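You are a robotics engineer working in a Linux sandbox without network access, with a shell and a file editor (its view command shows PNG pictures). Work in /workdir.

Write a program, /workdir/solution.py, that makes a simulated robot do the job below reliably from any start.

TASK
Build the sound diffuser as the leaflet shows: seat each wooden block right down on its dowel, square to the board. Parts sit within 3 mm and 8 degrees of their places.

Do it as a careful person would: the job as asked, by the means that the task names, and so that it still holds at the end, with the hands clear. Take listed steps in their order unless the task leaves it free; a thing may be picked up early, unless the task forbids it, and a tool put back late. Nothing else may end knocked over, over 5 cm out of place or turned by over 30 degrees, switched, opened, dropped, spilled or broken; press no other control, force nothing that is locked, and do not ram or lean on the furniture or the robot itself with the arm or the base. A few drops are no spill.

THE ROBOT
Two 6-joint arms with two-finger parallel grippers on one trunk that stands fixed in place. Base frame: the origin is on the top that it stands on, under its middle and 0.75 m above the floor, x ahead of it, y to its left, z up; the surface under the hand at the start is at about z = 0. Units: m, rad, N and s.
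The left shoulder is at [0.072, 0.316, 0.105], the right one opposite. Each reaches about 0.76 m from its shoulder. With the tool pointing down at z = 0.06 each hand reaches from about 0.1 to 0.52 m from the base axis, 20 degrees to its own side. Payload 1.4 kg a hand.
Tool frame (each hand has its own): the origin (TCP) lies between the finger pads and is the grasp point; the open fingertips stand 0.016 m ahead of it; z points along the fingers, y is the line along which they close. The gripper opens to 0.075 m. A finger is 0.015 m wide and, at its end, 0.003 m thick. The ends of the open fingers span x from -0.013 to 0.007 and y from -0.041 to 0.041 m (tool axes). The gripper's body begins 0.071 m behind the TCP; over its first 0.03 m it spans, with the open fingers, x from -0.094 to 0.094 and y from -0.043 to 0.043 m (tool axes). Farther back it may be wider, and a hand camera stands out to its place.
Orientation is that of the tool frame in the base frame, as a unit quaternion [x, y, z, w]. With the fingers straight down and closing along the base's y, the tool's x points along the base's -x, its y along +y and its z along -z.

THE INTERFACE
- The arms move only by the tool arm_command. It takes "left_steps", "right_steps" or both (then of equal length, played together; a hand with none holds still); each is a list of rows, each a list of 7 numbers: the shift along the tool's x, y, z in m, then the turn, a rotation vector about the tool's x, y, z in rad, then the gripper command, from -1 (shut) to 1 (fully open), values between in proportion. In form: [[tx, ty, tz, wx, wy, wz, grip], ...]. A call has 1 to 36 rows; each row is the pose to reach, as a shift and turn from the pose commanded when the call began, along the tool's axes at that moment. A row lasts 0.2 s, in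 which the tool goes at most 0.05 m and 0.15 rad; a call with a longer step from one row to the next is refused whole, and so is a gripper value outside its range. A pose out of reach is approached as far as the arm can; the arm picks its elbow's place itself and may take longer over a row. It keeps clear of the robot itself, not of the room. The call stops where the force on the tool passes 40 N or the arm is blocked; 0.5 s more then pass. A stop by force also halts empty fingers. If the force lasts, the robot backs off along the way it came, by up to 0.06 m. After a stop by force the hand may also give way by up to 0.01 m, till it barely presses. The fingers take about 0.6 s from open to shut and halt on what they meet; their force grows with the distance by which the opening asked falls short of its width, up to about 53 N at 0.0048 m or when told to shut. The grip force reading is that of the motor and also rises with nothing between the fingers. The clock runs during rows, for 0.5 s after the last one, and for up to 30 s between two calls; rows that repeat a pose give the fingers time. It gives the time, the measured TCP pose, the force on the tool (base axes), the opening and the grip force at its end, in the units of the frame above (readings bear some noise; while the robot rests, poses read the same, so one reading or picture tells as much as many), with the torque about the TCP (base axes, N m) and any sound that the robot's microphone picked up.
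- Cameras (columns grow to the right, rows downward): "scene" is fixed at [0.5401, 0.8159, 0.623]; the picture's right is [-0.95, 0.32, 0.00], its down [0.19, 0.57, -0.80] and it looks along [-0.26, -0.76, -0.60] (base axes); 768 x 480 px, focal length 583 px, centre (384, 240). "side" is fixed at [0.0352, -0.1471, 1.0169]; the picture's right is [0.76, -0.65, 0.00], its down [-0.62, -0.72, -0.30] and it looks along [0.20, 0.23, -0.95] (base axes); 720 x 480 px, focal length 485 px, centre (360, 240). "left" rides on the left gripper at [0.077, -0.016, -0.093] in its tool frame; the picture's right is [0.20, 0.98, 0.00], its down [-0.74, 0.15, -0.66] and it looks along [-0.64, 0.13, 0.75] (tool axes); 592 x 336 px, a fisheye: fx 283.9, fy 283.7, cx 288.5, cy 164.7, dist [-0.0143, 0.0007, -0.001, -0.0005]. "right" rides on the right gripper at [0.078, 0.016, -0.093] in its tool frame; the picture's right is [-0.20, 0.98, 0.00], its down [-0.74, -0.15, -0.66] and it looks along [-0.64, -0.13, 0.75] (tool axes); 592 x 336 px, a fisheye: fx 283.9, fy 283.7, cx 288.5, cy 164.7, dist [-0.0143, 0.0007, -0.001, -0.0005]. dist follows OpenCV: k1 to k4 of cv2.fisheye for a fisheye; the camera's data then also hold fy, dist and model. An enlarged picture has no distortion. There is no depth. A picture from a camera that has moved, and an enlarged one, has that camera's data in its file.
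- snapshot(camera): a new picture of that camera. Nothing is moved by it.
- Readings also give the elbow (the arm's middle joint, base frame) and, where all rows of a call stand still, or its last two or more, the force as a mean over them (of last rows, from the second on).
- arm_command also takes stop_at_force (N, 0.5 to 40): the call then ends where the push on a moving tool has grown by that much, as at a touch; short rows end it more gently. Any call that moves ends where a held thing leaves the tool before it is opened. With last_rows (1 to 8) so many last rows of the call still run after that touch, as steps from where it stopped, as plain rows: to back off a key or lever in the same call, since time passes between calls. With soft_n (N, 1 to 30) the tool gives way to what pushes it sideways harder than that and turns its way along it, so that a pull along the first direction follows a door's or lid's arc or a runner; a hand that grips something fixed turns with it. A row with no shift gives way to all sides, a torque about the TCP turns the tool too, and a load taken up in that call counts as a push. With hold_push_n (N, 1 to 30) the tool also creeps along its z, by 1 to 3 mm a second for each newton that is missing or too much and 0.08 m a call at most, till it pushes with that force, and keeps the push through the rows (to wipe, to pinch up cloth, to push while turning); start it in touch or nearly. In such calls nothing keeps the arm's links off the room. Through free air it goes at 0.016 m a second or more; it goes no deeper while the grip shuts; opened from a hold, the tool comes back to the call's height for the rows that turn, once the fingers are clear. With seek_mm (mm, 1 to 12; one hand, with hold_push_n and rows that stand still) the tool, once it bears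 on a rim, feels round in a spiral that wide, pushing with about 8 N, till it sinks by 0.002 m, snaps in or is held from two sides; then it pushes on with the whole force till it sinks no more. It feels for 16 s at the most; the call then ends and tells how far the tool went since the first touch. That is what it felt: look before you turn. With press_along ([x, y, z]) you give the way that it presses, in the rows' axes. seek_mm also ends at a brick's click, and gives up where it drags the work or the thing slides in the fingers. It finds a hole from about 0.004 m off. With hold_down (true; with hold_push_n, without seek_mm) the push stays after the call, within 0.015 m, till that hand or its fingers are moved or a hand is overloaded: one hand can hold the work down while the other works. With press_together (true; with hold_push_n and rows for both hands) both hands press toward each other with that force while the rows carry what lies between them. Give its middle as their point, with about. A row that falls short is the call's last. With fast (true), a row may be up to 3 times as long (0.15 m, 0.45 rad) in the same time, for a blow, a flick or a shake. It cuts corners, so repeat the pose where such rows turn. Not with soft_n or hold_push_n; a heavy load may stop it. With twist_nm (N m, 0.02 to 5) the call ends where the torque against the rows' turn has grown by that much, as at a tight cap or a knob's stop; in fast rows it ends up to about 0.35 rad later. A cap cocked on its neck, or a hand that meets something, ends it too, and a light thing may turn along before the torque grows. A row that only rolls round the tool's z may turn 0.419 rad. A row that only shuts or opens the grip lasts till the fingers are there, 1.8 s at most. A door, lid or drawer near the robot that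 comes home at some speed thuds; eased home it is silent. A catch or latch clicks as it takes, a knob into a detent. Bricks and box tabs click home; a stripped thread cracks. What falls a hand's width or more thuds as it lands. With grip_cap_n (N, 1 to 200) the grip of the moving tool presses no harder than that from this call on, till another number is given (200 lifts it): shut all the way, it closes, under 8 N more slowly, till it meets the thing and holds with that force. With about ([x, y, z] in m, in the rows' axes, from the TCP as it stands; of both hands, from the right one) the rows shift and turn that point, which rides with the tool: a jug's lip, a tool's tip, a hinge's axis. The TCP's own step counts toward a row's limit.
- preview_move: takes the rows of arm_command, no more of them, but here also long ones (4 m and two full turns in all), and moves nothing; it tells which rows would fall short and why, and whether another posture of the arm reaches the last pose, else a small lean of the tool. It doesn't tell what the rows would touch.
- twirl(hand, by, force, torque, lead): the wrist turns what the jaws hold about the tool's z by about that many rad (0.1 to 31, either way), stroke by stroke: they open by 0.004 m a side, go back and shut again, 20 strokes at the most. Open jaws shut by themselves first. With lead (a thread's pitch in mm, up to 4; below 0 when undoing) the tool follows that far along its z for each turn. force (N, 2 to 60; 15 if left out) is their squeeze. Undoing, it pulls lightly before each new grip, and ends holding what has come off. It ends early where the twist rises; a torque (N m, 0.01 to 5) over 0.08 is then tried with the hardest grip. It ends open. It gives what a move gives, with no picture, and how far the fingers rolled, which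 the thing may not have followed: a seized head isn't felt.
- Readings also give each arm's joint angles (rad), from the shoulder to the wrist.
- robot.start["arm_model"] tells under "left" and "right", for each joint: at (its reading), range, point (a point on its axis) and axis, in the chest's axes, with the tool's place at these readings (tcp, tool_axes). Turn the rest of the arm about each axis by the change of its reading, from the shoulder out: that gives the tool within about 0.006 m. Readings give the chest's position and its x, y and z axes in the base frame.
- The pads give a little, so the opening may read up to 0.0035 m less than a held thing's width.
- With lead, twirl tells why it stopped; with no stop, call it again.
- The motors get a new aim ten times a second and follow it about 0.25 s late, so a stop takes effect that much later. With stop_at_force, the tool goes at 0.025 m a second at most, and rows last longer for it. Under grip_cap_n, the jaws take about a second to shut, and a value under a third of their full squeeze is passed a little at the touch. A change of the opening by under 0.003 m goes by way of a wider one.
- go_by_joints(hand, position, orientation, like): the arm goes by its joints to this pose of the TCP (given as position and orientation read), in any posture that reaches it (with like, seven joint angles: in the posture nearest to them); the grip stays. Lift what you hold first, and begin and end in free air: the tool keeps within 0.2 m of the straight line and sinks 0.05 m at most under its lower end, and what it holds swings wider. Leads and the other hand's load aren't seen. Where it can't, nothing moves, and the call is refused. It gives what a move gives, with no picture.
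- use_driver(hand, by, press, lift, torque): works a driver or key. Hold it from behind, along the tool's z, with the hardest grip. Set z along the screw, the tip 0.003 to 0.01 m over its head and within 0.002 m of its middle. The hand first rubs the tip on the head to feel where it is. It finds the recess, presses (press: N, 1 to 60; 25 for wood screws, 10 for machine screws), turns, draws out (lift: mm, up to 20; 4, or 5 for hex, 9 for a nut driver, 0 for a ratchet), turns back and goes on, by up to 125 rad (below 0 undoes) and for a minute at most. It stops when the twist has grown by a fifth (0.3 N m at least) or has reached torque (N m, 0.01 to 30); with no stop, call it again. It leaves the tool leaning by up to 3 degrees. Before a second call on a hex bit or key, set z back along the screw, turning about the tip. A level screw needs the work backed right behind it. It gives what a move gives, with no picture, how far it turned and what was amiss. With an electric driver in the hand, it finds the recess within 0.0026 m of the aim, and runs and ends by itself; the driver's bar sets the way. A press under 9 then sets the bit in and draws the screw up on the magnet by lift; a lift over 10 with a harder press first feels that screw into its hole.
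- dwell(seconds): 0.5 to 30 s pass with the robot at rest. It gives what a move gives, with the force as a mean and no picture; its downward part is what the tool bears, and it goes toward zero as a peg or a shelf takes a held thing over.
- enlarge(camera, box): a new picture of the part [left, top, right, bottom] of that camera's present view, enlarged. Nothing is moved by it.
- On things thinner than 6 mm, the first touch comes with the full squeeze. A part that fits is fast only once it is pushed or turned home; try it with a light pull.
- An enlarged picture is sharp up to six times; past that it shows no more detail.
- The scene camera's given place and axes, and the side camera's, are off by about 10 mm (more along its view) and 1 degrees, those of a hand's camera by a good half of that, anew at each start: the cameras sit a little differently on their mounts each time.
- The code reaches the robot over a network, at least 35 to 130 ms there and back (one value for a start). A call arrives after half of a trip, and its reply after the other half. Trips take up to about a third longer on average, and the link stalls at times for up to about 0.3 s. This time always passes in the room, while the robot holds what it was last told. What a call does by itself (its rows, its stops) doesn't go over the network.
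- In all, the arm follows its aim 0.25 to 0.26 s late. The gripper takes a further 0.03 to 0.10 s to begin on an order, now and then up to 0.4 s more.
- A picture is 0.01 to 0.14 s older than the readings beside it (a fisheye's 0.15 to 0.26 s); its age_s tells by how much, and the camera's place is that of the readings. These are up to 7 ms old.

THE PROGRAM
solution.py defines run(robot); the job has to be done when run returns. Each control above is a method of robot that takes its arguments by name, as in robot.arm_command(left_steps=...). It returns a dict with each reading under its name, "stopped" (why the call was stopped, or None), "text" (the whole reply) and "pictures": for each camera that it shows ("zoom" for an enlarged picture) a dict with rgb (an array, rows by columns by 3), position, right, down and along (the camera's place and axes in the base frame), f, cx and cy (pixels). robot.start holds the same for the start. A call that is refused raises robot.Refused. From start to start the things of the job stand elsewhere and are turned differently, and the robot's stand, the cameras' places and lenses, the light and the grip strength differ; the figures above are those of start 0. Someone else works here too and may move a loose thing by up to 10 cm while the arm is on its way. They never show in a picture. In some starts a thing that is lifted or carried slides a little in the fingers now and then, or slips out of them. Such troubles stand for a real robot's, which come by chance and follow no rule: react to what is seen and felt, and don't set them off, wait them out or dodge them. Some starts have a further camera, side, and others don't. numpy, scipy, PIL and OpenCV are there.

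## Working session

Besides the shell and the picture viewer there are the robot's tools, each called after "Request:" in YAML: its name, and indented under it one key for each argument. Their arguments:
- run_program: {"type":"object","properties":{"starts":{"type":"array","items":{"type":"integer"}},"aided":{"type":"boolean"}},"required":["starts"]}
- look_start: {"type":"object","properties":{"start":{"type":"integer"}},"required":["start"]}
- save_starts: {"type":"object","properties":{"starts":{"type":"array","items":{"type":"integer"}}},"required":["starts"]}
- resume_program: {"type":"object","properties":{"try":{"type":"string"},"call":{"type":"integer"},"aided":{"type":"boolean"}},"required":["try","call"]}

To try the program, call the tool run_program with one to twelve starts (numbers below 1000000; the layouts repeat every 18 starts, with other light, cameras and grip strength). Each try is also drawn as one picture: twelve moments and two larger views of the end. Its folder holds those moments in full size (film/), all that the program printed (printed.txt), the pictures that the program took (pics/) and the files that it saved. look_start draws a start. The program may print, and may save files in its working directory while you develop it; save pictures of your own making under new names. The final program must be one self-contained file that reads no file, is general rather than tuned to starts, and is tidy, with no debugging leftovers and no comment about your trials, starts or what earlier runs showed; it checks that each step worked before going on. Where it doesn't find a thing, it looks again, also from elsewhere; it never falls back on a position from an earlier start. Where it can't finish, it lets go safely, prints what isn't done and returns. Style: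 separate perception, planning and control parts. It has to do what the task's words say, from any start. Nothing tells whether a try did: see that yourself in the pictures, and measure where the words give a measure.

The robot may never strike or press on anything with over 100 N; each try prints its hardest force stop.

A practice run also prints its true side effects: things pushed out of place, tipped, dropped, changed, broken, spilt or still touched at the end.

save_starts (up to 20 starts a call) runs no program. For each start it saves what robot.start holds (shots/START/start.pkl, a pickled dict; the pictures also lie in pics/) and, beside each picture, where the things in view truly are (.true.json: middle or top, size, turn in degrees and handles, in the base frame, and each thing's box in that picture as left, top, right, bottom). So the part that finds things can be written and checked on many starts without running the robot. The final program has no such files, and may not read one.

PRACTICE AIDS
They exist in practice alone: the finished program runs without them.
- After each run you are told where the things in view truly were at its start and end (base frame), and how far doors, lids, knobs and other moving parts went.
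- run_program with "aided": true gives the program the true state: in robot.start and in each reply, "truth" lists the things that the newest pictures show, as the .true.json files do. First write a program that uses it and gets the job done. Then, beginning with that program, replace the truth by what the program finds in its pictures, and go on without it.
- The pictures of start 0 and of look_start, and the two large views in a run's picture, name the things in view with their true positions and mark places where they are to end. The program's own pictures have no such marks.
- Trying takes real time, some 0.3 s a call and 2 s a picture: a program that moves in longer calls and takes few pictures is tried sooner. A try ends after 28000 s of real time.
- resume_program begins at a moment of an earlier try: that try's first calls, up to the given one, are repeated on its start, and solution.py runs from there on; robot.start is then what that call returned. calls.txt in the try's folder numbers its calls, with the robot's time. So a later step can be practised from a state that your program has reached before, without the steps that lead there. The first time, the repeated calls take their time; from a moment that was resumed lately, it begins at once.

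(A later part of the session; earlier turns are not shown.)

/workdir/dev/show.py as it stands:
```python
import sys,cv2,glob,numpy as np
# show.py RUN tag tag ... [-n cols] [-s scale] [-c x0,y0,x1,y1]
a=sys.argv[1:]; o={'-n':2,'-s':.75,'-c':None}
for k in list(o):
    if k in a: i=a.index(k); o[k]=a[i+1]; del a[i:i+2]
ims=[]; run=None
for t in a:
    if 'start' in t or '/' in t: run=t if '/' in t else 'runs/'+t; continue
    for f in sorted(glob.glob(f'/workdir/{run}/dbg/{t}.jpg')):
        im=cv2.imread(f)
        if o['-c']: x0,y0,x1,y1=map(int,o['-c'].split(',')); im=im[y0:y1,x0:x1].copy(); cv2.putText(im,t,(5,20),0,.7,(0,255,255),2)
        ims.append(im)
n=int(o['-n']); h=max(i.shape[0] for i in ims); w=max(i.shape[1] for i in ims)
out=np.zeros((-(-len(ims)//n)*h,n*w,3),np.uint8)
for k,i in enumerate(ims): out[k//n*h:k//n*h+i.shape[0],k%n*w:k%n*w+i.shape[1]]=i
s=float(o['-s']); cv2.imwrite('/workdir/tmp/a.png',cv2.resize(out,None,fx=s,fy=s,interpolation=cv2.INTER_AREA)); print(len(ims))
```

Request:
run_program:
  starts: [48,53,38,51,52,55,56,57]
  aided: true

```text
start 48: the program ran to its end; ended at 1812 s after 812 calls; force stops 0; side effects: none; picture: runs/023_start48/film.png
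truly, at the start (base frame, m): short wooden block middle [0.1, -0.086, 0.015], turned 93.0 degrees; short wooden block middle [0.193, 0.324, 0.015], turned -63.0 degrees; short wooden block middle [0.168, 0.143, 0.015], turned -45.0 degrees; medium wooden block middle [0.351, -0.075, 0.028], turned -90.0 degrees; medium wooden block middle [0.334, 0.305, 0.028], turned 96.0 degrees; medium wooden block middle [0.453, -0.188, 0.028], turned -49.0 degrees; long wooden block middle [0.171, 0.0, 0.04], turned -92.0 degrees; long wooden block middle [0.41, 0.28, 0.04], turned -121.0 degrees; long wooden block middle [0.323, -0.204, 0.04], turned 15.0 degrees; long wooden block middle [0.335, 0.234, 0.04], turned -67.0 degrees; longest wooden block middle [0.569, 0.285, 0.053], turned -51.0 degrees; longest wooden block middle [0.399, 0.388, 0.053], turned 140.0 degrees; longest wooden block middle [0.428, -0.089, 0.053], turned 60.0 degrees; body sleeve middle [0.45, -0.295, 0.032], turned -90.0 degrees; head grille middle [0.41, -0.385, 0.035], turned -90.0 degrees; trim ring middle [0.31, -0.295, 0.005], turned -90.0 degrees
truly, at the end (base frame, m): short wooden block middle [0.391, 0.101, 0.033], turned -90.0 degrees; short wooden block middle [0.308, 0.142, 0.033], turned -90.0 degrees; short wooden block middle [0.349, 0.059, 0.033], turned -90.0 degrees; medium wooden block middle [0.432, 0.101, 0.046], turned -90.0 degrees; medium wooden block middle [0.349, 0.142, 0.046], turned 91.0 degrees; medium wooden block middle [0.308, 0.018, 0.046], turned -90.0 degrees; long wooden block middle [0.391, 0.059, 0.058], turned 0.0 degrees; long wooden block middle [0.349, 0.018, 0.058], turned 178.0 degrees; long wooden block middle [0.308, 0.101, 0.058], turned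 90.0 degrees; long wooden block middle [0.432, 0.142, 0.058], turned 180.0 degrees; longest wooden block middle [0.349, 0.101, 0.071], turned -90.0 degrees; longest wooden block middle [0.428, -0.006, 0.038], turned -103.0 degrees; longest wooden block middle [0.432, 0.059, 0.071], turned 90.0 degrees; transformer can middle [0.28, -0.385, 0.015], turned -90.0 degrees; microphone chassis on its stand middle [0.38, -0.52, 0.056], turned -90.0 degrees; trim ring middle [0.31, -0.295, 0.005], turned -90.0 degrees
0 side camera hidden
120 injected drop
203 injected drop
291 injected drop
427 injected drop
556 injected drop
812 Not done: no longest block in row 2, column 4.

start 53: the program ran to its end; ended at 1698 s after 884 calls; force stops 0; side effects: none; picture: runs/023_start53/film.png
truly, at the start (base frame, m): short wooden block middle [0.35, -0.249, 0.015], turned -86.0 degrees; short wooden block middle [0.262, 0.264, 0.015], turned -44.0 degrees; short wooden block middle [0.159, 0.119, 0.015], turned -112.0 degrees; medium wooden block middle [0.231, -0.188, 0.028], turned -70.0 degrees; medium wooden block middle [0.329, 0.255, 0.028], turned -85.0 degrees; medium wooden block middle [0.449, -0.313, 0.028], turned -73.0 degrees; long wooden block middle [0.137, -0.03, 0.04], turned -95.0 degrees; long wooden block middle [0.424, 0.15, 0.04], turned -75.0 degrees; long wooden block middle [0.28, -0.264, 0.04], turned 87.0 degrees; long wooden block middle [0.351, 0.141, 0.04], turned -77.0 degrees; longest wooden block middle [0.495, 0.195, 0.053], turned -102.0 degrees; longest wooden block middle [0.426, 0.216, 0.053], turned -66.0 degrees; longest wooden block middle [0.414, -0.209, 0.053], turned -60.0 degrees; body sleeve middle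 [0.45, -0.395, 0.032], turned -90.0 degrees; trim ring middle [0.31, -0.395, 0.005], turned -90.0 degrees; head grille middle [0.41, -0.485, 0.035], turned -90.0 degrees
truly, at the end (base frame, m): short wooden block middle [0.391, 0.001, 0.033], turned -90.0 degrees; short wooden block middle [0.308, 0.042, 0.033], turned 180.0 degrees; short wooden block middle [0.349, -0.041, 0.033], turned -90.0 degrees; medium wooden block middle [0.432, 0.001, 0.046], turned -180.0 degrees; medium wooden block middle [0.349, 0.042, 0.046], turned -90.0 degrees; medium wooden block middle [0.308, -0.082, 0.046], turned 89.0 degrees; long wooden block middle [0.391, -0.041, 0.058], turned 90.0 degrees; long wooden block middle [0.432, 0.042, 0.058], turned -180.0 degrees; long wooden block middle [0.308, 0.001, 0.058], turned 90.0 degrees; long wooden block middle [0.349, -0.082, 0.058], turned -180.0 degrees; longest wooden block middle [0.349, 0.001, 0.071], turned -90.0 degrees; longest wooden block middle [0.524, 0.075, 0.049], turned -83.0 degrees; longest wooden block middle [0.432, -0.041, 0.071], turned -89.0 degrees; transformer can middle [0.28, -0.485, 0.015], turned -90.0 degrees; trim ring middle [0.31, -0.395, 0.005], turned -90.0 degrees; red tape gun middle [0.164, 0.654, 0.029], turned 10.0 degrees
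123 injected drop
213 injected drop
399 injected drop
496 injected drop
678 injected drop
884 Not done: no longest block in row 2, column 4.

start 38: the program ran to its end; ended at 805 s after 397 calls; force stops 0; side effects: none; picture: runs/023_start38/film.png
truly, at the start (base frame, m): short wooden block middle [0.217, -0.221, 0.015], turned 116.0 degrees; short wooden block middle [0.169, 0.149, 0.015], turned -89.0 degrees; short wooden block middle [0.236, 0.155, 0.015], turned -106.0 degrees; medium wooden block middle [0.399, -0.214, 0.028], turned -115.0 degrees; medium wooden block middle [0.337, 0.262, 0.028], turned 78.0 degrees; medium wooden block middle [0.449, -0.326, 0.028], turned -101.0 degrees; long wooden block middle [0.174, -0.11, 0.04], turned 23.0 degrees; long wooden block middle [0.455, 0.121, 0.04], turned -117.0 degrees; long wooden block middle [0.338, -0.295, 0.04], turned -34.0 degrees; long wooden block middle [0.343, 0.179, 0.04], turned -76.0 degrees; longest wooden block middle [0.518, 0.21, 0.053], turned -69.0 degrees; longest wooden block middle [0.409, 0.26, 0.053], turned -60.0 degrees; longest wooden block middle [0.468, -0.225, 0.053], turned -177.0 degrees; body sleeve middle [0.45, -0.395, 0.032], turned -90.0 degrees; trim ring middle [0.31, -0.395, 0.005], turned -90.0 degrees; head grille middle [0.41, -0.485, 0.035], turned -90.0 degrees
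truly, at the end (base frame, m): short wooden block middle [0.349, -0.041, 0.033], turned 90.0 degrees; short wooden block middle [0.391, 0.001, 0.033], turned -90.0 degrees; short wooden block middle [0.308, 0.042, 0.033], turned -90.0 degrees; medium wooden block middle [0.432, 0.001, 0.046], turned -90.0 degrees; medium wooden block middle [0.411, 0.171, 0.02], turned -75.0 degrees; medium wooden block middle [0.308, -0.082, 0.046], turned -90.0 degrees; long wooden block middle [0.174, -0.11, 0.04], turned 23.0 degrees; long wooden block middle [0.463, 0.112, 0.04], turned -97.0 degrees; long wooden block middle [0.338, -0.295, 0.04], turned -34.0 degrees; long wooden block middle [0.417, -0.276, 0.04], turned -178.0 degrees; longest wooden block middle [0.518, 0.21, 0.053], turned -69.0 degrees; longest wooden block middle [0.408, 0.258, 0.053], turned -58.0 degrees; longest wooden block middle [0.468, -0.225, 0.053], turned -177.0 degrees; transformer can middle [0.28, -0.485, 0.015], turned -90.0 degrees; trim ring middle [0.31, -0.395, 0.005], turned -90.0 degrees; red tape gun middle [0.164, 0.654, 0.029], turned 10.0 degrees
0 side camera hidden
124 injected drop
223 injected drop
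397 Not done: no medium block in row 3, column 1; no long block in row 1, column 1; no long block in row 2, column 3; no long block in row 3, column 4; no long block in row 4, column 2; no longest block in row 1, column 3; no longest block in row 2, column 4; no longest block in row 3, column 2.

start 51: the program ran to its end; ended at 1630 s after 830 calls; force stops 0; side effects: none; picture: runs/023_start51/film.png
truly, at the start (base frame, m): short wooden block middle [0.242, -0.391, 0.015], turned -155.0 degrees; short wooden block middle [0.128, 0.088, 0.015], turned -49.0 degrees; short wooden block middle [0.286, 0.055, 0.015], turned -107.0 degrees; medium wooden block middle [0.296, -0.282, 0.028], turned -86.0 degrees; medium wooden block middle [0.319, 0.257, 0.028], turned -59.0 degrees; medium wooden block middle [0.35, -0.422, 0.028], turned -70.0 degrees; long wooden block middle [0.206, -0.232, 0.04], turned 13.0 degrees; long wooden block middle [0.403, 0.067, 0.04], turned -93.0 degrees; long wooden block middle [0.335, -0.352, 0.04], turned -74.0 degrees; long wooden block middle [0.199, -0.024, 0.04], turned -107.0 degrees; longest wooden block middle [0.493, 0.083, 0.053], turned 71.0 degrees; longest wooden block middle [0.422, 0.165, 0.053], turned -118.0 degrees; longest wooden block middle [0.414, -0.287, 0.053], turned 42.0 degrees; diffuser back board middle [0.37, -0.12, 0.017], turned -90.0 degrees; body sleeve middle [0.45, -0.495, 0.032], turned -90.0 degrees; trim ring middle [0.31, -0.495, 0.005], turned -90.0 degrees
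truly, at the end (base frame, m): short wooden block middle [0.349, -0.141, 0.033], turned -90.0 degrees; short wooden block middle [0.308, -0.058, 0.033], turned 176.0 degrees; short wooden block middle [0.391, -0.099, 0.033], turned 0.0 degrees; medium wooden block middle [0.432, -0.099, 0.046], turned -180.0 degrees; medium wooden block middle [0.308, -0.182, 0.046], turned -180.0 degrees; medium wooden block middle [0.349, -0.058, 0.046], turned 90.0 degrees; long wooden block middle [0.391, -0.141, 0.058], turned -90.0 degrees; long wooden block middle [0.308, -0.1, 0.058], turned 180.0 degrees; long wooden block middle [0.432, -0.058, 0.058], turned -1.0 degrees; long wooden block middle [0.349, -0.182, 0.058], turned 0.0 degrees; longest wooden block middle [0.391, -0.182, 0.071], turned 1.0 degrees; longest wooden block middle [0.349, -0.1, 0.071], turned 1.0 degrees; longest wooden block middle [0.433, -0.141, 0.071], turned 0.0 degrees; red tape gun middle [0.164, 0.554, 0.029], turned 10.0 degrees; trim ring middle [0.31, -0.495, 0.005], turned -90.0 degrees; transformer can middle [0.28, -0.585, 0.015], turned -90.0 degrees
0 side camera hidden
119 injected drop
253 injected drop
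378 injected drop
488 injected drop
673 injected drop
830 All thirteen blocks are seated.

start 52: the program ran to its end; ended at 1537 s after 805 calls; force stops 0; side effects: df medium is still touched; picture: runs/023_start52/film.png
truly, at the start (base frame, m): short wooden block middle [0.252, -0.205, 0.015], turned -65.0 degrees; short wooden block middle [0.17, 0.212, 0.015], turned -67.0 degrees; short wooden block middle [0.244, 0.303, 0.015], turned -105.0 degrees; medium wooden block middle [0.358, -0.102, 0.028], turned -110.0 degrees; medium wooden block middle [0.317, 0.382, 0.028], turned 149.0 degrees; medium wooden block middle [0.434, -0.165, 0.028], turned 170.0 degrees; long wooden block middle [0.168, 0.012, 0.04], turned 102.0 degrees; long wooden block middle [0.404, 0.261, 0.04], turned -111.0 degrees; long wooden block middle [0.259, -0.122, 0.04], turned -100.0 degrees; long wooden block middle [0.32, 0.26, 0.04], turned -62.0 degrees; longest wooden block middle [0.482, 0.256, 0.053], turned 53.0 degrees; longest wooden block middle [0.467, 0.329, 0.053], turned -66.0 degrees; longest wooden block middle [0.428, -0.075, 0.053], turned -100.0 degrees; body sleeve middle [0.45, -0.295, 0.032], turned -90.0 degrees; head grille middle [0.41, -0.385, 0.035], turned -90.0 degrees; trim ring middle [0.31, -0.295, 0.005], turned -90.0 degrees
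truly, at the end (base frame, m): short wooden block middle [0.349, 0.059, 0.033], turned -90.0 degrees; short wooden block middle [0.391, 0.101, 0.033], turned 0.0 degrees; short wooden block middle [0.308, 0.142, 0.033], turned 90.0 degrees; medium wooden block middle [0.188, -0.464, 0.221], turned 36.0 degrees; medium wooden block middle [0.432, 0.101, 0.046], turned 90.0 degrees; medium wooden block middle [0.435, -0.165, 0.028], turned 170.0 degrees; long wooden block middle [0.173, 0.012, 0.04], turned 106.0 degrees; long wooden block middle [0.404, 0.261, 0.04], turned -111.0 degrees; long wooden block middle [0.26, -0.122, 0.04], turned -98.0 degrees; long wooden block middle [0.32, 0.261, 0.04], turned -63.0 degrees; longest wooden block middle [0.482, 0.256, 0.053], turned 53.0 degrees; longest wooden block middle [0.467, 0.329, 0.053], turned -66.0 degrees; longest wooden block middle [0.428, -0.075, 0.053], turned -100.0 degrees; transformer can middle [0.281, -0.386, 0.015], turned -90.0 degrees; microphone chassis on its stand middle [0.38, -0.52, 0.056], turned -90.0 degrees; trim ring middle [0.326, -0.306, 0.005], turned -107.0 degrees
 down to the table
683 the medium block did not get down to the table
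695 the medium block did not get down to the table
706 the medium block did not get down to the table
712 there is no free way for the right arm
719 the medium block did not get down to the table
728 the medium block did not get down to the table
730 there is no room to put the medium block down
732 there is no room to put the medium block down
734 there is no room to put the medium block down
736 there is no room to put the medium block down
738 there is no room to put the medium block down
740 there is no room to put the medium block down
742 there is no room to put the medium block down
744 there is no room to put the medium block down
746 there is no room to put the medium block down
748 there is no room to put the medium block down
750 there is no room to put the medium block down
752 there is no room to put the medium block down
754 there is no room to put the medium block down
756 there is no room to put the medium block down
758 there is no room to put the medium block down
760 there is no room to put the medium block down
762 there is no room to put the medium block down
764 there is no room to put the medium block down
766 there is no room to put the medium block down
768 there is no room to put the medium block down
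770 there is no room to put the medium block down
772 there is no room to put the medium block down
774 there is no room to put the medium block down
776 there is no room to put the medium block down
778 there is no room to put the medium block down
780 there is no room to put the medium block down
782 there is no room to put the medium block down
784 there is no room to put the medium block down
786 there is no room to put the medium block down
788 there is no room to put the medium block down
790 there is no room to put the medium block down
792 there is no room to put the medium block down
794 there is no room to put the medium block down
796 there is no room to put the medium block down
798 there is no room to put the medium block down
800 there is no room to put the medium block down
802 there is no room to put the medium block down
805 Not done: no medium block in row 3, column 1; no medium block in row 4, column 4; no long block in row 1, column 1; no long block in row 2, column 3; no long block in row 3, column 4; no long block in row 4, column 2; no longest block in row 1, column 3; no longest block in row 2, column 4; no longest block in row 3, column 2.

start 55: the program ran to its end; ended at 1640 s after 901 calls; force stops 0; side effects: none; picture: runs/023_start55/film.png
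truly, at the start (base frame, m): short wooden block middle [0.208, -0.322, 0.015], turned -128.0 degrees; short wooden block middle [0.209, 0.255, 0.015], turned -115.0 degrees; short wooden block middle [0.189, 0.085, 0.015], turned -117.0 degrees; medium wooden block middle [0.293, -0.161, 0.028], turned -59.0 degrees; medium wooden block middle [0.333, 0.246, 0.028], turned 90.0 degrees; medium wooden block middle [0.387, -0.241, 0.028], turned -116.0 degrees; long wooden block middle [0.223, -0.159, 0.04], turned -105.0 degrees; long wooden block middle [0.458, 0.128, 0.04], turned -124.0 degrees; long wooden block middle [0.363, -0.325, 0.04], turned -31.0 degrees; long wooden block middle [0.324, 0.184, 0.04], turned -95.0 degrees; longest wooden block middle [0.529, 0.191, 0.053], turned -103.0 degrees; longest wooden block middle [0.421, 0.242, 0.053], turned -85.0 degrees; longest wooden block middle [0.458, -0.161, 0.053], turned -34.0 degrees; body sleeve middle [0.45, -0.395, 0.032], turned -90.0 degrees; trim ring middle [0.31, -0.395, 0.005], turned -90.0 degrees; head grille middle [0.41, -0.485, 0.035], turned -90.0 degrees
truly, at the end (base frame, m): short wooden block middle [0.39, 0.001, 0.033], turned 180.0 degrees; short wooden block middle [0.307, 0.042, 0.033], turned -90.0 degrees; short wooden block middle [0.349, -0.041, 0.033], turned -90.0 degrees; medium wooden block middle [0.307, -0.082, 0.046], turned 0.0 degrees; medium wooden block middle [0.349, 0.042, 0.046], turned -1.0 degrees; medium wooden block middle [0.432, 0.001, 0.046], turned 180.0 degrees; long wooden block middle [0.307, 0.001, 0.058], turned -90.0 degrees; long wooden block middle [0.349, -0.082, 0.058], turned -90.0 degrees; long wooden block middle [0.39, -0.041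, 0.058], turned -90.0 degrees; long wooden block middle [0.431, 0.042, 0.058], turned -90.0 degrees; longest wooden block middle [0.432, -0.04, 0.071], turned -90.0 degrees; longest wooden block middle [0.349, 0.001, 0.071], turned 90.0 degrees; longest wooden block middle [0.391, -0.082, 0.071], turned 90.0 degrees; transformer can middle [0.28, -0.485, 0.015], turned -90.0 degrees; trim ring middle [0.31, -0.395, 0.005], turned -90.0 degrees; red tape gun middle [0.164, 0.654, 0.029], turned 10.0 degrees
120 injected drop
209 injected drop
364 injected drop
494 the long block left the right hand
608 injected drop
736 the longest block left the right hand
901 All thirteen blocks are seated.

start 56: the program ran to its end; ended at 1709 s after 923 calls; force stops 0; side effects: none; picture: runs/023_start56/film.png
truly, at the start (base frame, m): short wooden block middle [0.217, -0.221, 0.015], turned 116.0 degrees; short wooden block middle [0.169, 0.149, 0.015], turned -89.0 degrees; short wooden block middle [0.236, 0.155, 0.015], turned -106.0 degrees; medium wooden block middle [0.399, -0.214, 0.028], turned -115.0 degrees; medium wooden block middle [0.337, 0.262, 0.028], turned 78.0 degrees; medium wooden block middle [0.449, -0.326, 0.028], turned -101.0 degrees; long wooden block middle [0.174, -0.11, 0.04], turned 23.0 degrees; long wooden block middle [0.455, 0.121, 0.04], turned -117.0 degrees; long wooden block middle [0.338, -0.295, 0.04], turned -34.0 degrees; long wooden block middle [0.343, 0.179, 0.04], turned -76.0 degrees; longest wooden block middle [0.518, 0.21, 0.053], turned -69.0 degrees; longest wooden block middle [0.409, 0.26, 0.053], turned -60.0 degrees; longest wooden block middle [0.468, -0.225, 0.053], turned -177.0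 degrees; body sleeve middle [0.45, -0.395, 0.032], turned -90.0 degrees; trim ring middle [0.31, -0.395, 0.005], turned -90.0 degrees; head grille middle [0.41, -0.485, 0.035], turned -90.0 degrees
truly, at the end (base frame, m): short wooden block middle [0.391, 0.001, 0.033], turned 90.0 degrees; short wooden block middle [0.349, -0.041, 0.033], turned 180.0 degrees; short wooden block middle [0.308, 0.042, 0.033], turned -1.0 degrees; medium wooden block middle [0.432, 0.001, 0.046], turned -90.0 degrees; medium wooden block middle [0.349, 0.042, 0.046], turned -91.0 degrees; medium wooden block middle [0.308, -0.082, 0.046], turned -179.0 degrees; long wooden block middle [0.432, 0.042, 0.058], turned 0.0 degrees; long wooden block middle [0.349, -0.082, 0.058], turned -180.0 degrees; long wooden block middle [0.391, -0.041, 0.058], turned -91.0 degrees; long wooden block middle [0.307, 0.001, 0.058], turned -91.0 degrees; longest wooden block middle [0.432, -0.041, 0.071], turned -91.0 degrees; longest wooden block middle [0.349, 0.001, 0.071], turned 179.0 degrees; longest wooden block middle [0.391, -0.082, 0.071], turned 180.0 degrees; transformer can middle [0.28, -0.485, 0.015], turned -90.0 degrees; trim ring middle [0.31, -0.395, 0.005], turned -90.0 degrees; red tape gun middle [0.164, 0.654, 0.029], turned 10.0 degrees
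122 injected drop
209 injected drop
347 injected drop
576 injected drop
698 injected drop
750 the longest block left the left hand
853 the longest block left the left hand
923 All thirteen blocks are seated.

start 57: the program ran to its end; ended at 1568 s after 792 calls; force stops 0; side effects: none; picture: runs/023_start57/film.png
truly, at the start (base frame, m): short wooden block middle [0.093, -0.067, 0.015], turned 169.0 degrees; short wooden block middle [0.163, 0.278, 0.015], turned -161.0 degrees; short wooden block middle [0.203, 0.142, 0.015], turned -59.0 degrees; medium wooden block middle [0.329, -0.123, 0.028], turned 9.0 degrees; medium wooden block middle [0.294, 0.433, 0.028], turned -36.0 degrees; medium wooden block middle [0.437, -0.192, 0.028], turned -30.0 degrees; long wooden block middle [0.128, 0.069, 0.04], turned -67.0 degrees; long wooden block middle [0.432, 0.261, 0.04], turned -96.0 degrees; long wooden block middle [0.363, -0.205, 0.04], turned -53.0 degrees; long wooden block middle [0.327, 0.277, 0.04], turned -107.0 degrees; longest wooden block middle [0.523, 0.308, 0.053], turned -45.0 degrees; longest wooden block middle [0.433, 0.359, 0.053], turned -60.0 degrees; longest wooden block middle [0.45, -0.084, 0.053], turned 20.0 degrees; body sleeve middle [0.45, -0.295, 0.032], turned -90.0 degrees; head grille middle [0.41, -0.385, 0.035], turned -90.0 degrees; trim ring middle [0.31, -0.295, 0.005], turned -90.0 degrees
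truly, at the end (base frame, m): short wooden block middle [0.308, 0.142, 0.033], turned -90.0 degrees; short wooden block middle [0.391, 0.1, 0.033], turned 90.0 degrees; short wooden block middle [0.349, 0.059, 0.033], turned -179.0 degrees; medium wooden block middle [0.432, 0.1, 0.046], turned 180.0 degrees; medium wooden block middle [0.349, 0.142, 0.046], turned -90.0 degrees; medium wooden block middle [0.308, 0.017, 0.046], turned 180.0 degrees; long wooden block middle [0.432, 0.142, 0.058], turned 0.0 degrees; long wooden block middle [0.308, 0.1, 0.058], turned 90.0 degrees; long wooden block middle [0.349, 0.017, 0.058], turned -90.0 degrees; long wooden block middle [0.391, 0.059, 0.058], turned 90.0 degrees; longest wooden block middle [0.432, 0.059, 0.071], turned -90.0 degrees; longest wooden block middle [0.349, 0.1, 0.071], turned -91.0 degrees; longest wooden block middle [0.391, 0.017, 0.071], turned -1.0 degrees; transformer can middle [0.28, -0.385, 0.015], turned -90.0 degrees; microphone chassis on its stand middle [0.38, -0.52, 0.056], turned -90.0 degrees; trim ring middle [0.31, -0.295, 0.005], turned -90.0 degrees
0 side camera hidden
126 the right hand did not get to the short block: out of reach
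176 the short block does not go onto its dowel
181 injected drop
301 injected drop
433 injected drop
543 injected drop
656 injected drop
792 All thirteen blocks are seated.
```

```bash
cd /workdir; grep -n "DROPPED\|find_strayed\|SWEEP\|TAKE\|!!!\|truth\|cmd" runs/023_start52/log.txt | cut -c1-230 | awk 'NR>8 && NR<75'
```

```text
45:[130 289s] === TAKE left short [240.1 304.8   0. ] [  0.   -0.  -14.4] tilt 18  to (3, 0) strain 0.3 heading -89
52:[147 323s]    truth short wooden block [256. 267.  15.] yaw -96.0 tilt 0
53:[147 323s] @@@ DROPPED short from [263.2 286.6 124. ] tilt -13
54:[147 323s] !!! injected drop
59:[168 373s] find_strayed short 5 views 15s (array([252.1, 268.4,  15. ]), [-0.0, 0.0, 1.0], 'rests', True, [np.float64(0.3), np.float64(0.57), np.float64(0.58), np.float64(0.7), np.float64(0.23)], [0.74, 0.62, 0.46, 0.69, 0.0])
60:[168 373s] === TAKE left short [252.1 268.4   0. ] [-0.  0. -6.] tilt 0  to (3, 0) strain 1.4 heading -89
64:[176 399s] !!! the left hand did not get the short block
65:[178 402s] === TAKE left short [252.2 268.4  -0. ] [-0. -0. -6.] tilt 0  to (3, 0) strain 4.4 heading -89
69:[186 410s] !!! the left hand did not get the short block
70:[188 413s] === TAKE left short [252.3 268.2  -0. ] [ 0.  0. -6.] tilt 30  to [240. 250.] strain 20.1 heading -135
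79:[208 444s] === TAKE left short [240.7 251.   -0. ] [-0.  -0.  43.4] tilt 18  to (3, 0) strain 0.6 heading -89
92:[231 486s] === TAKE left medium [312.6 383.9   0. ] [  0.    0.  -30.8] tilt 18  to (0, 1) strain 0.0 heading 1
99:[244 512s]    truth medium wooden block [444. 102.  85.] yaw 91.0 tilt 0
106:[256 528s] === TAKE right medium [ 359.5 -100.6    0. ] [ -0.    0.  -20.7] tilt 34  to (2, 0) strain 1.0 heading 91
113:[272 556s]    truth medium wooden block [362. -45. 196.] yaw -109.0 tilt 11
114:[273 559s]    truth medium wooden block [ 380. -166.   28.] yaw 152.0 tilt 180
115:[273 559s] @@@ DROPPED medium from [361.4 -37.3 223.4] tilt -16
116:[273 559s] !!! injected drop
121:[290 588s] find_strayed medium 5 views 7s (array([ 382.2, -164.4,   27.5]), [0.0, 0.0, -1.0], 'rests', True, [-0.0, np.float64(0.39), -0.0, -0.0, np.float64(0.48)], [0.0, 0.0, 0.0, 0.0, 1.0])
122:[290 588s] === TAKE right medium [ 382.2 -164.4   55. ] [  0.    0.  -28.2] tilt 142 FALLEN z [0.0, 0.0, -1.0] goal z [0.5, 0.87, 0.0] to [ 200. -350.] strain 4.3 heading -120
128:[303 621s]    truth medium wooden block [ 318. -377.  231.] yaw 77.0 tilt 179
129:[304 626s]    truth medium wooden block [ 241. -412.  107.] yaw 31.0 tilt 140
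130:[305 630s]    truth medium wooden block [ 197. -349.   43.] yaw -30.0 tilt 91
133:[307 633s]    cmd r 6 [-15.5  -2.   11.9  -0.1   0.3   0.7] {'stop_at_force': 15} F [ 0.  -1.8  0.8] w 39.3 stopped in row 6 (right hand): the force on the tool changed by as much as was asked; the commanded pose now lies on t
134:[308 634s]    cmd r 8 [-8.8 -0.8  6.5  0.2 -0.1 -0.3] {'stop_at_force': 15} F [ 0.1 -1.6  0.1] w 39.3 stopped in row 4 (right hand): the force on the tool changed by as much as was asked; the commanded pose now lies on the row
135:[309 635s]    cmd r 9 [-9.9 -0.9  7.1  0.2 -0.4 -0.5] {'stop_at_force': 15} F [-1.1 -0.2 -0.6] w 39.3 stopped in row 4 (right hand): the force on the tool changed by as much as was asked; the commanded pose now lies on the row
136:[309 635s] !!! the medium block did not get down to the table
139:[313 640s]    truth medium wooden block [ 197. -270.   44.] yaw -1.0 tilt 90
142:[316 644s]    cmd r 8 [-8.8 -0.4  6.3  0.  -0.3 -0.2] {'stop_at_force': 15} F [-0.8  0.1  1.5] w 39.3 stopped in row 5 (right hand): the force on the tool changed by as much as was asked; the commanded pose now lies on the row
143:[317 646s]    cmd r 9 [-11.    0.2   6.   -0.4  -0.7  -1. ] {'stop_at_force': 15} F [ 1.7 -1.9 -0.8] w 39.3 stopped in row 5 (right hand): the force on the tool changed by as much as was asked; the commanded pose now lies on t
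144:[317 646s] !!! the medium block did not get down to the table
147:[321 652s]    truth medium wooden block [ 159. -188.   47.] yaw 29.0 tilt 90
150:[324 656s]    cmd r 7 [-8.5 -0.8  4.1 -0.5 -0.2 -0.3] {'stop_at_force': 15} F [ 1.9 -1.4 -1.2] w 39.3 stopped in row 5 (right hand): the force on the tool changed by as much as was asked; the commanded pose now lies on the row
151:[325 658s]    cmd r 8 [-9.9  0.   5.5 -0.1 -0.5 -0.7] {'stop_at_force': 15} F [ 1.9 -1.9 -1.3] w 39.3 stopped in row 4 (right hand): the force on the tool changed by as much as was asked; the commanded pose now lies on the row
152:[325 658s] !!! the medium block did not get down to the table
157:[332 668s]    cmd r 7 [-7.5 -0.3  4.6 -0.2 -0.  -0.3] {'stop_at_force': 15} F [ 1.8 -3.6  1.5] w 39.3 stopped in row 5 (right hand): the force on the tool changed by as much as was asked; the commanded pose now lies on the row
158:[333 669s]    cmd r 8 [-9.  -0.3  5.5 -0.1 -1.  -1. ] {'stop_at_force': 15} F [-0.3 -0.2  0.1] w 39.3 stopped in row 5 (right hand): the force on the tool changed by as much as was asked; the commanded pose now lies on the row
159:[333 669s] !!! the medium block did not get down to the table
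162:[337 675s]    truth medium wooden block [ 197. -310.   42.] yaw -1.0 tilt 91
165:[340 680s]    cmd r 8 [-8.4 -0.2  5.4 -0.2 -0.4 -0.5] {'stop_at_force': 15} F [ 0.4 -1.   1.7] w 39.3 stopped in row 7 (right hand): the force on the tool changed by as much as was asked; the commanded pose now lies on the row
166:[341 682s]    cmd r 9 [-11.    0.9   5.   -0.5  -1.4  -1.1] {'stop_at_force': 15} F [-0.2  0.   2.3] w 39.3 stopped in row 8 (right hand): the force on the tool changed by as much as was asked; the commanded pose now lies on t
167:[341 682s] !!! the medium block did not get down to the table
172:[348 691s]    cmd r 7 [-7.5 -0.5  6.4  0.2 -0.1 -0.3] {'stop_at_force': 15} F [-0.2 -0.7 -0.4] w 39.3 stopped in row 4 (right hand): the force on the tool changed by as much as was asked; the commanded pose now lies on the row
173:[349 692s]    cmd r 8 [-10.   -0.5   6.1   0.5  -0.6  -0.6] {'stop_at_force': 15} F [-0.1 -3.5 -1.1] w 39.3 stopped in row 5 (right hand): the force on the tool changed by as much as was asked; the commanded pose now lies on t
174:[349 692s] !!! the medium block did not get down to the table
177:[353 700s]    truth medium wooden block [ 277. -415.  185.] yaw 54.0 tilt 163
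178:[355 711s]    truth medium wooden block [ 195. -387.   45.] yaw 179.0 tilt 91
181:[359 716s]    cmd r 7 [-8.  -0.5  5.9  0.2 -0.3  0.3] {'stop_at_force': 15} F [ 0.6  3.  -0.8] w 39.3 stopped in row 3 (right hand): the force on the tool changed by as much as was asked; the commanded pose now lies on the row
182:[360 717s]    cmd r 8 [-9.2  0.   5.7  0.1 -0.6  0.4] {'stop_at_force': 15} F [-0.1  2.8  0.1] w 39.3 stopped in row 4 (right hand): the force on the tool changed by as much as was asked; the commanded pose now lies on the row
183:[360 717s] !!! the medium block did not get down to the table
186:[364 725s]    truth medium wooden block [ 298. -307.  166.] yaw 103.0 tilt 158
187:[366 735s]    truth medium wooden block [ 198. -211.   45.] yaw 0.0 tilt 91
190:[369 739s]    cmd r 7 [-7.8 -0.8  5.6  0.3 -0.4 -0.7] {'stop_at_force': 15} F [ 0.2 -3.5 -1.6] w 39.3 stopped in row 4 (right hand): the force on the tool changed by as much as was asked; the commanded pose now lies on the row
191:[370 740s]    cmd r 8 [-9.3  0.2  5.   0.2 -0.6 -1. ] {'stop_at_force': 15} F [ 1.3 -2.  -1.3] w 39.3 stopped in row 4 (right hand): the force on the tool changed by as much as was asked; the commanded pose now lies on the row
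192:[370 740s] !!! the medium block did not get down to the table
195:[374 748s]    truth medium wooden block [ 290. -376.  180.] yaw 60.0 tilt 162
196:[376 757s]    truth medium wooden block [ 175. -448.   43.] yaw 149.0 tilt 91
199:[379 761s]    cmd r 7 [-7.4  0.8  5.7 -0.2 -0.1  0.1] {'stop_at_force': 15} F [ 1.3  2.4 -1. ] w 39.3 stopped in row 5 (right hand): the force on the tool changed by as much as was asked; the commanded pose now lies on the row
200:[380 762s]    cmd r 8 [-10.   -0.    6.   -0.3  -0.9   0.5] {'stop_at_force': 15} F [ 3.2  1.7 -1.5] w 39.3 stopped in row 5 (right hand): the force on the tool changed by as much as was asked; the commanded pose now lies on t
201:[380 762s] !!! the medium block did not get down to the table
206:[386 770s]    cmd r 7 [-17.6  -2.7  14.6   0.1   0.2   0.1] {'stop_at_force': 15} F [ 0.8  0.6 -0.4] w 39.3 stopped in row 6 (right hand): the force on the tool changed by as much as was asked; the commanded pose now lies on t
207:[387 771s] !!! the medium block did not get down to the table
210:[391 779s]    truth medium wooden block [ 289. -391.  179.] yaw 78.0 tilt 161
211:[393 789s]    truth medium wooden block [ 195. -390.   44.] yaw -30.0 tilt 91
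214:[396 793s]    cmd r 8 [-8.7 -0.1  5.3 -0.2 -0.2 -0.4] {'stop_at_force': 15} F [-0.3 -3.1 -2.6] w 39.3 stopped in row 6 (right hand): the force on the tool changed by as much as was asked; the commanded pose now lies on the row
215:[397 795s]    cmd r 9 [-11.2  -0.4   5.4   0.3  -1.3  -0.8] {'stop_at_force': 15} F [0.1 2.5 2.1] w 39.3 stopped in row 7 (right hand): the force on the tool changed by as much as was asked; the commanded pose now lies on the 
```

```bash
cd /workdir; sed -n '60,70p;122,142p' runs/023_start52/log.txt | cut -c1-200; python3 dev/show.py 023_start52 172 174 183 301 306 311 -n 2 -s .7; ls runs/023_start52/dbg | grep -v "^[sf]" | sed -n '35,75p' | tr '\n' ' '
```

```text
[168 373s] === TAKE left short [252.1 268.4   0. ] [-0.  0. -6.] tilt 0  to (3, 0) strain 1.4 heading -89
[171 393s] look l ok moved [-0.4  0.7 -0.2 -0.1 -0.   0.1]  
[173 395s] look l ok moved [ 0.3 -0.2  0.1 -0.   0.   0. ]  
[175 398s] look l ok moved [ 0.1 -0.3  0.4  0.   0.  -0.1]  
[176 399s] !!! the left hand did not get the short block
[178 402s] === TAKE left short [252.2 268.4  -0. ] [-0. -0. -6.] tilt 0  to (3, 0) strain 4.4 heading -89
[181 404s] look l ok moved [-0.  -0.2 -0.3 -0.  -0.  -0.1]  
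[183 406s] look l ok moved [ 0.1  0.5 -0.1 -0.  -0.   0.1]  
[185 408s] look l ok moved [-0.1 -0.4  0.2  0.  -0.  -0.1]  
[186 410s] !!! the left hand did not get the short block
[188 413s] === TAKE left short [252.3 268.2  -0. ] [ 0.  0. -6.] tilt 30  to [240. 250.] strain 20.1 heading -135
[290 588s] === TAKE right medium [ 382.2 -164.4   55. ] [  0.    0.  -28.2] tilt 142 FALLEN z [0.0, 0.0, -1.0] goal z [0.5, 0.87, 0.0] to [ 200. -350.] strain 4.3 heading -120
[294 607s] look r ok moved [-0.  -0.6 -0.1  0.1 -0.  -0.1]  
[296 609s] look r ok moved [-0.1  0.1  0.   0.   0.  -0. ]  
[298 612s] look r ok moved [ 0. -0. -0. -0.  0.  0.]  
[300 614s]    load True 64 0.88 change [ 0.1 -0.3  0.   0.  -0.  -0.1] vs plan [ 0.7 -0.3  0.3  0.6  0.1  0.7]
[300 614s] look r ok moved [-0.1  0.1 -0.   0.  -0.  -0. ] medium [ 382.  -164.5   55. ] [  0.1  -0.  -28.9] 
[303 621s]    truth medium wooden block [ 318. -377.  231.] yaw 77.0 tilt 179
[304 626s]    truth medium wooden block [ 241. -412.  107.] yaw 31.0 tilt 140
[305 630s]    truth medium wooden block [ 197. -349.   43.] yaw -30.0 tilt 91
[306 630s]    load True 64 1.00 change [ 0.  -0.2  0.1 -0.   0.  -0.1] vs plan [ 0.8 -0.5  0.4  0.5  0.1  0.6]
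[306 630s] look r UNLOCATED moved [-0.1 -0.1  0.3  0.  -0.   0.2] medium [ 186.8 -374.2   44.3] [ 28.9  49.5 -30.3] 
[307 633s]    cmd r 6 [-15.5  -2.   11.9  -0.1   0.3   0.7] {'stop_at_force': 15} F [ 0.  -1.8  0.8] w 39.3 stopped in row 6 (right hand): the force on the tool changed by as much as was asked; the co
[308 634s]    cmd r 8 [-8.8 -0.8  6.5  0.2 -0.1 -0.3] {'stop_at_force': 15} F [ 0.1 -1.6  0.1] w 39.3 stopped in row 4 (right hand): the force on the tool changed by as much as was asked; the commande
[309 635s]    cmd r 9 [-9.9 -0.9  7.1  0.2 -0.4 -0.5] {'stop_at_force': 15} F [-1.1 -0.2 -0.6] w 39.3 stopped in row 4 (right hand): the force on the tool changed by as much as was asked; the commande
[309 635s] !!! the medium block did not get down to the table
[311 637s]    load True 64 1.00 change [-0. -0.  0. -0. -0.  0.] vs plan [ 0.7 -0.5  0.4  0.5  0.1  0.6]
[311 637s] look r UNLOCATED moved [-0. -0.  0.  0. -0.  0.] medium [ 185.9 -374.    52.5] [ 29.2  49.3 -30.6] 
[313 640s]    truth medium wooden block [ 197. -270.   44.] yaw -1.0 tilt 90
[314 640s]    load True 64 1.00 change [ 0.   0.   0.1  0.   0.  -0.1] vs plan [ 0.8 -0.4  0.5  0.6  0.1  0.6]
[314 640s] look r UNLOCATED moved [-0. -0.  0.  0. -0.  0.] medium [ 200.3 -297.5   45.2] [ 0.4 57.3 -0.4] 
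[316 644s]    cmd r 8 [-8.8 -0.4  6.3  0.  -0.3 -0.2] {'stop_at_force': 15} F [-0.8  0.1  1.5] w 39.3 stopped in row 5 (right hand): the force on the tool changed by as much as was asked; the commande
3
185.jpg 192.jpg 194.jpg 196.jpg 198.jpg 202.jpg 208.jpg 213.jpg 215.jpg 217.jpg 219.jpg 224.jpg 226.jpg 231.jpg 235.jpg 237.jpg 239.jpg 241.jpg 245.jpg 250.jpg 255.jpg 263.jpg 265.jpg 267.jpg 269.jpg 276.jpg 280.jpg 283.jpg 286.jpg 294.jpg 296.jpg 298.jpg 300.jpg 306.jpg 311.jpg 314.jpg 319.jpg 322.jpg 327.jpg 330.jpg 335.jpg 
```

```bash
cd /workdir; cat parts/15_arm_model.py | sed -n 1,151p
```

```text
# ======================================================================================
# The arms as models: joints, shape, and how the true tool differs from the one that is read
# ======================================================================================


class Linkage:
    """The six joints of one arm: a turret, three joints in an upright plane, a swivel and a roll."""

    MOVING = [0, 1, 3, 4, 5, 6]

    def __init__(self, model, chest):
        self.rest = np.array(model["at"])[self.MOVING]
        self.limits = np.array(model["range"])[self.MOVING]
        self.points = carry(chest, np.array(model["point"])[self.MOVING])
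        self.axes = unit(np.array(model["axis"])[self.MOVING] @ chest[:3, :3].T)
        self.tool = chest @ frame_of(model["tool_axes"], model["tcp"])
        wrist = self.points[5] + self.axes[5] * ((self.points[4] - self.points[5]) @ self.axes[5])
        self.wrist = carry(inverse(self.tool), wrist)
        self.base = self.points[0, :2]
        self.shoulder = np.array([norm(self.points[1, :2] - self.base), self.points[1, 2]])
        self.links = np.linalg.norm(np.diff([*self.points[1:4], wrist], axis=0), axis=1)
        at_rest = self.bends(self.tool)
        self.signs = np.sign(self.bends(self.forward(self.rest + 0.01)[0][0]) - at_rest)
        self.zeros = self.rest - self.signs * at_rest

    def forward(self, angles):
        """For each row of angles: the tool's pose, and a point on each joint's axis and that axis."""
        moved = frame(position=np.zeros((len(np.atleast_2d(angles)), 3)))
        points, axes = [], []
        for point, axis, change in zip(self.points, self.axes, np.atleast_2d(angles - self.rest).T):
            points.append(moved[:, :3, :3] @ point + moved[:, :3, 3])
            axes.append(moved[:, :3, :3] @ axis)
            rotation = turn(np.outer(change, axis))
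            moved = moved @ frame(rotation, point - rotation @ point)
        return moved @ self.tool, np.stack(points, 1), np.stack(axes, 1)

    def bends(self, tools):
        """The joints' geometric angles; the elbow's is zero where the tool is out of reach."""
        upper, fore, hand = self.links
        x, y, z = (tools[..., :3, k] for k in range(3))
        wrist = tools[..., :3, 3] + tools[..., :3, :3] @ self.wrist
        away = wrist[..., :2] - self.base
        turret = np.arctan2(away[..., 1], away[..., 0])
        cos, sin = np.cos(turret), np.sin(turret)
        pitch = np.arctan2(z[..., 0] * cos + z[..., 1] * sin, z[..., 2]) % (2 * np.pi)
        swivel = np.arcsin(np.clip(z[..., 1] * cos - z[..., 0] * sin, -1, 1))
        out = np.linalg.norm(away, axis=-1) - hand * np.sin(pitch) - self.shoulder[0]
        up = wrist[..., 2] - hand * np.cos(pitch) - self.shoulder[1]
        elbow = np.arccos(np.clip((out ** 2 + up ** 2 - upper ** 2 - fore ** 2) / (2 * upper * fore), -1, 1))
        shoulder = np.arctan2(out, up) - np.arctan2(fore * np.sin(elbow), upper + fore * np.cos(elbow))
        pivot = np.stack([np.cos(pitch) * cos, np.cos(pitch) * sin, -np.sin(pitch)], -1)
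        roll = np.arctan2((pivot * y).sum(-1), (pivot * x).sum(-1))
        return np.stack([turret, shoulder, elbow, pitch - shoulder - elbow, swivel, roll], -1)

    def solve(self, tools):
        return self.bends(tools) * self.signs + self.zeros

    def slack(self, angles):
        """How many radians a posture is from the nearest end of a joint, or from a stretched elbow."""
        ends = np.minimum(angles - self.limits[:, 0], self.limits[:, 1] - angles).min(-1)
        bends = (angles - self.zeros) * self.signs
        return np.minimum(ends, np.minimum((bends[..., 2] - 0.3) / 2, 1.2 - np.abs(bends[..., 4])))


def gripper_balls(opening, side):
    """Balls (x, y, z, radius) in the tool frame that cover the fingers, the gripper and its camera."""
    balls = []
    for z in (0.014, 0.008, 0.0, -0.01, -0.022, -0.036, -0.052, -0.068):
        radius = np.interp(z, (-0.07, -0.04, -0.012, TIP), (0.031, 0.019, 0.0074, 0.004)) / 2
        ends = -0.004 - 0.84 * (TIP - z) + radius, 0.0065 - radius
        for x in np.linspace(*ends, 2 + int((ends[1] - ends[0]) / (0.008 + 1.5 * radius))):
            balls += [(x, sign * (opening / 2 + radius), z, radius) for sign in (-1, 1)]
        if radius > 0.005:  # the finger's outer ridge
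            balls += [(0.002, sign * (opening / 2 + 2 * radius - 0.004), z, 0.004) for sign in (-1, 1)]
    balls += [(x, y, -0.087, 0.017) for x in (-0.078, -0.05, -0.023, 0.004) for y in (-0.04, -0.014, 0.014, 0.04)]
    balls += [(x, -0.01 * side, -0.12, 0.014) for x in (0.01, 0.035, 0.06)]
    balls += [(0.089, -0.017 * side, -0.112, 0.027), (-0.044, 0, -0.13, 0.042), (-0.044, 0, -0.18, 0.06)]
    return np.array(balls)


def balls_along(starts, ends, count, radius):
    points = starts[:, None] + np.linspace(0, 1, count)[:, None] * (ends - starts)[:, None]
    return np.concatenate([points, np.full(points.shape[:2] + (1,), radius)], -1)


class Calibration:
    """Learns from located pictures where the tool truly is when the joints read given angles.

    The difference is put down to offsets and sag of the joints, to the place of the arm's base and of
    the camera, and to a small remainder that holds only near the last picture.
    """

    SPREADS = np.r_[np.radians([1.2, 1.2, 1.2, 3, 3, 3]), np.radians([2, 2, 3, 3]),
                    [0.01] * 3, np.radians([1] * 3), [0.0015] * 3, np.radians([0.7] * 3),
                    [0.0008] * 3, np.radians([0.2] * 3)]
    PICTURE_NOISE = doubt(0.0003, 0.08)

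    def __init__(self, linkage):
        self.linkage = linkage
        self.causes = np.zeros(len(self.SPREADS))
        self.covariance = np.diag(self.SPREADS ** 2)
        self.last_angles = linkage.rest

    def effects(self, angles):
        """For each row of angles: the tool's twist for a unit of each cause."""
        tools, points, axes = self.linkage.forward(angles)
        tcp = tools[:, None, :3, 3]
        base_axes, tool_axes = np.broadcast_to(np.eye(3), (len(tools), 3, 3)), transposed(tools[:, :3, :3])

        def slide(along):
            return np.concatenate([along, 0 * along], -1)

        def swing(about, at):
            return np.concatenate([np.cross(about, tcp - at), about], -1)

        joints = swing(axes, points)
        sag = joints[:, 1:5] * joints[:, 1:5, 2:3]
        return transposed(np.concatenate([joints, sag, slide(base_axes), swing(base_axes, points[:, :1]),
                                          slide(tool_axes), swing(tool_axes, tcp),
                                          slide(base_axes), swing(base_axes, tcp)], 1))

    def error(self, angles):
        return (self.effects(angles) @ self.causes).reshape(np.shape(angles))

    def true(self, read):
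        return nudged(read, self.error(self.linkage.solve(read)))

    def read(self, true):
        """What has to be read for the tool to be truly there."""
        read = true
        for _ in range(3):
            read = nudged(true, -self.error(self.linkage.solve(read)))
        return read

    def arrive(self, angles):
        """Let the remainder fade with the way from the last picture, and give the tool's covariance."""
        kept = np.exp(-norm(angles - self.last_angles) / 0.8 - 0.05)
        fade = np.r_[np.ones(len(self.causes) - 6), [kept] * 6]
        self.causes *= fade
        self.covariance = self.covariance * np.outer(fade, fade) + np.diag((1 - fade ** 2) * self.SPREADS ** 2)
        self.last_angles = angles
        effects = self.effects(angles)[0]
        return effects @ self.covariance @ effects.T + self.PICTURE_NOISE

    def learn(self, before, after, twist):
        """Take in that a picture moved the tool by this twist and narrowed its covariance."""
        gain = self.covariance @ self.effects(self.last_angles)[0].T @ np.linalg.inv(before)
        self.causes += gain @ twist
        self.covariance -= gain @ (before - after) @ gain.T
```

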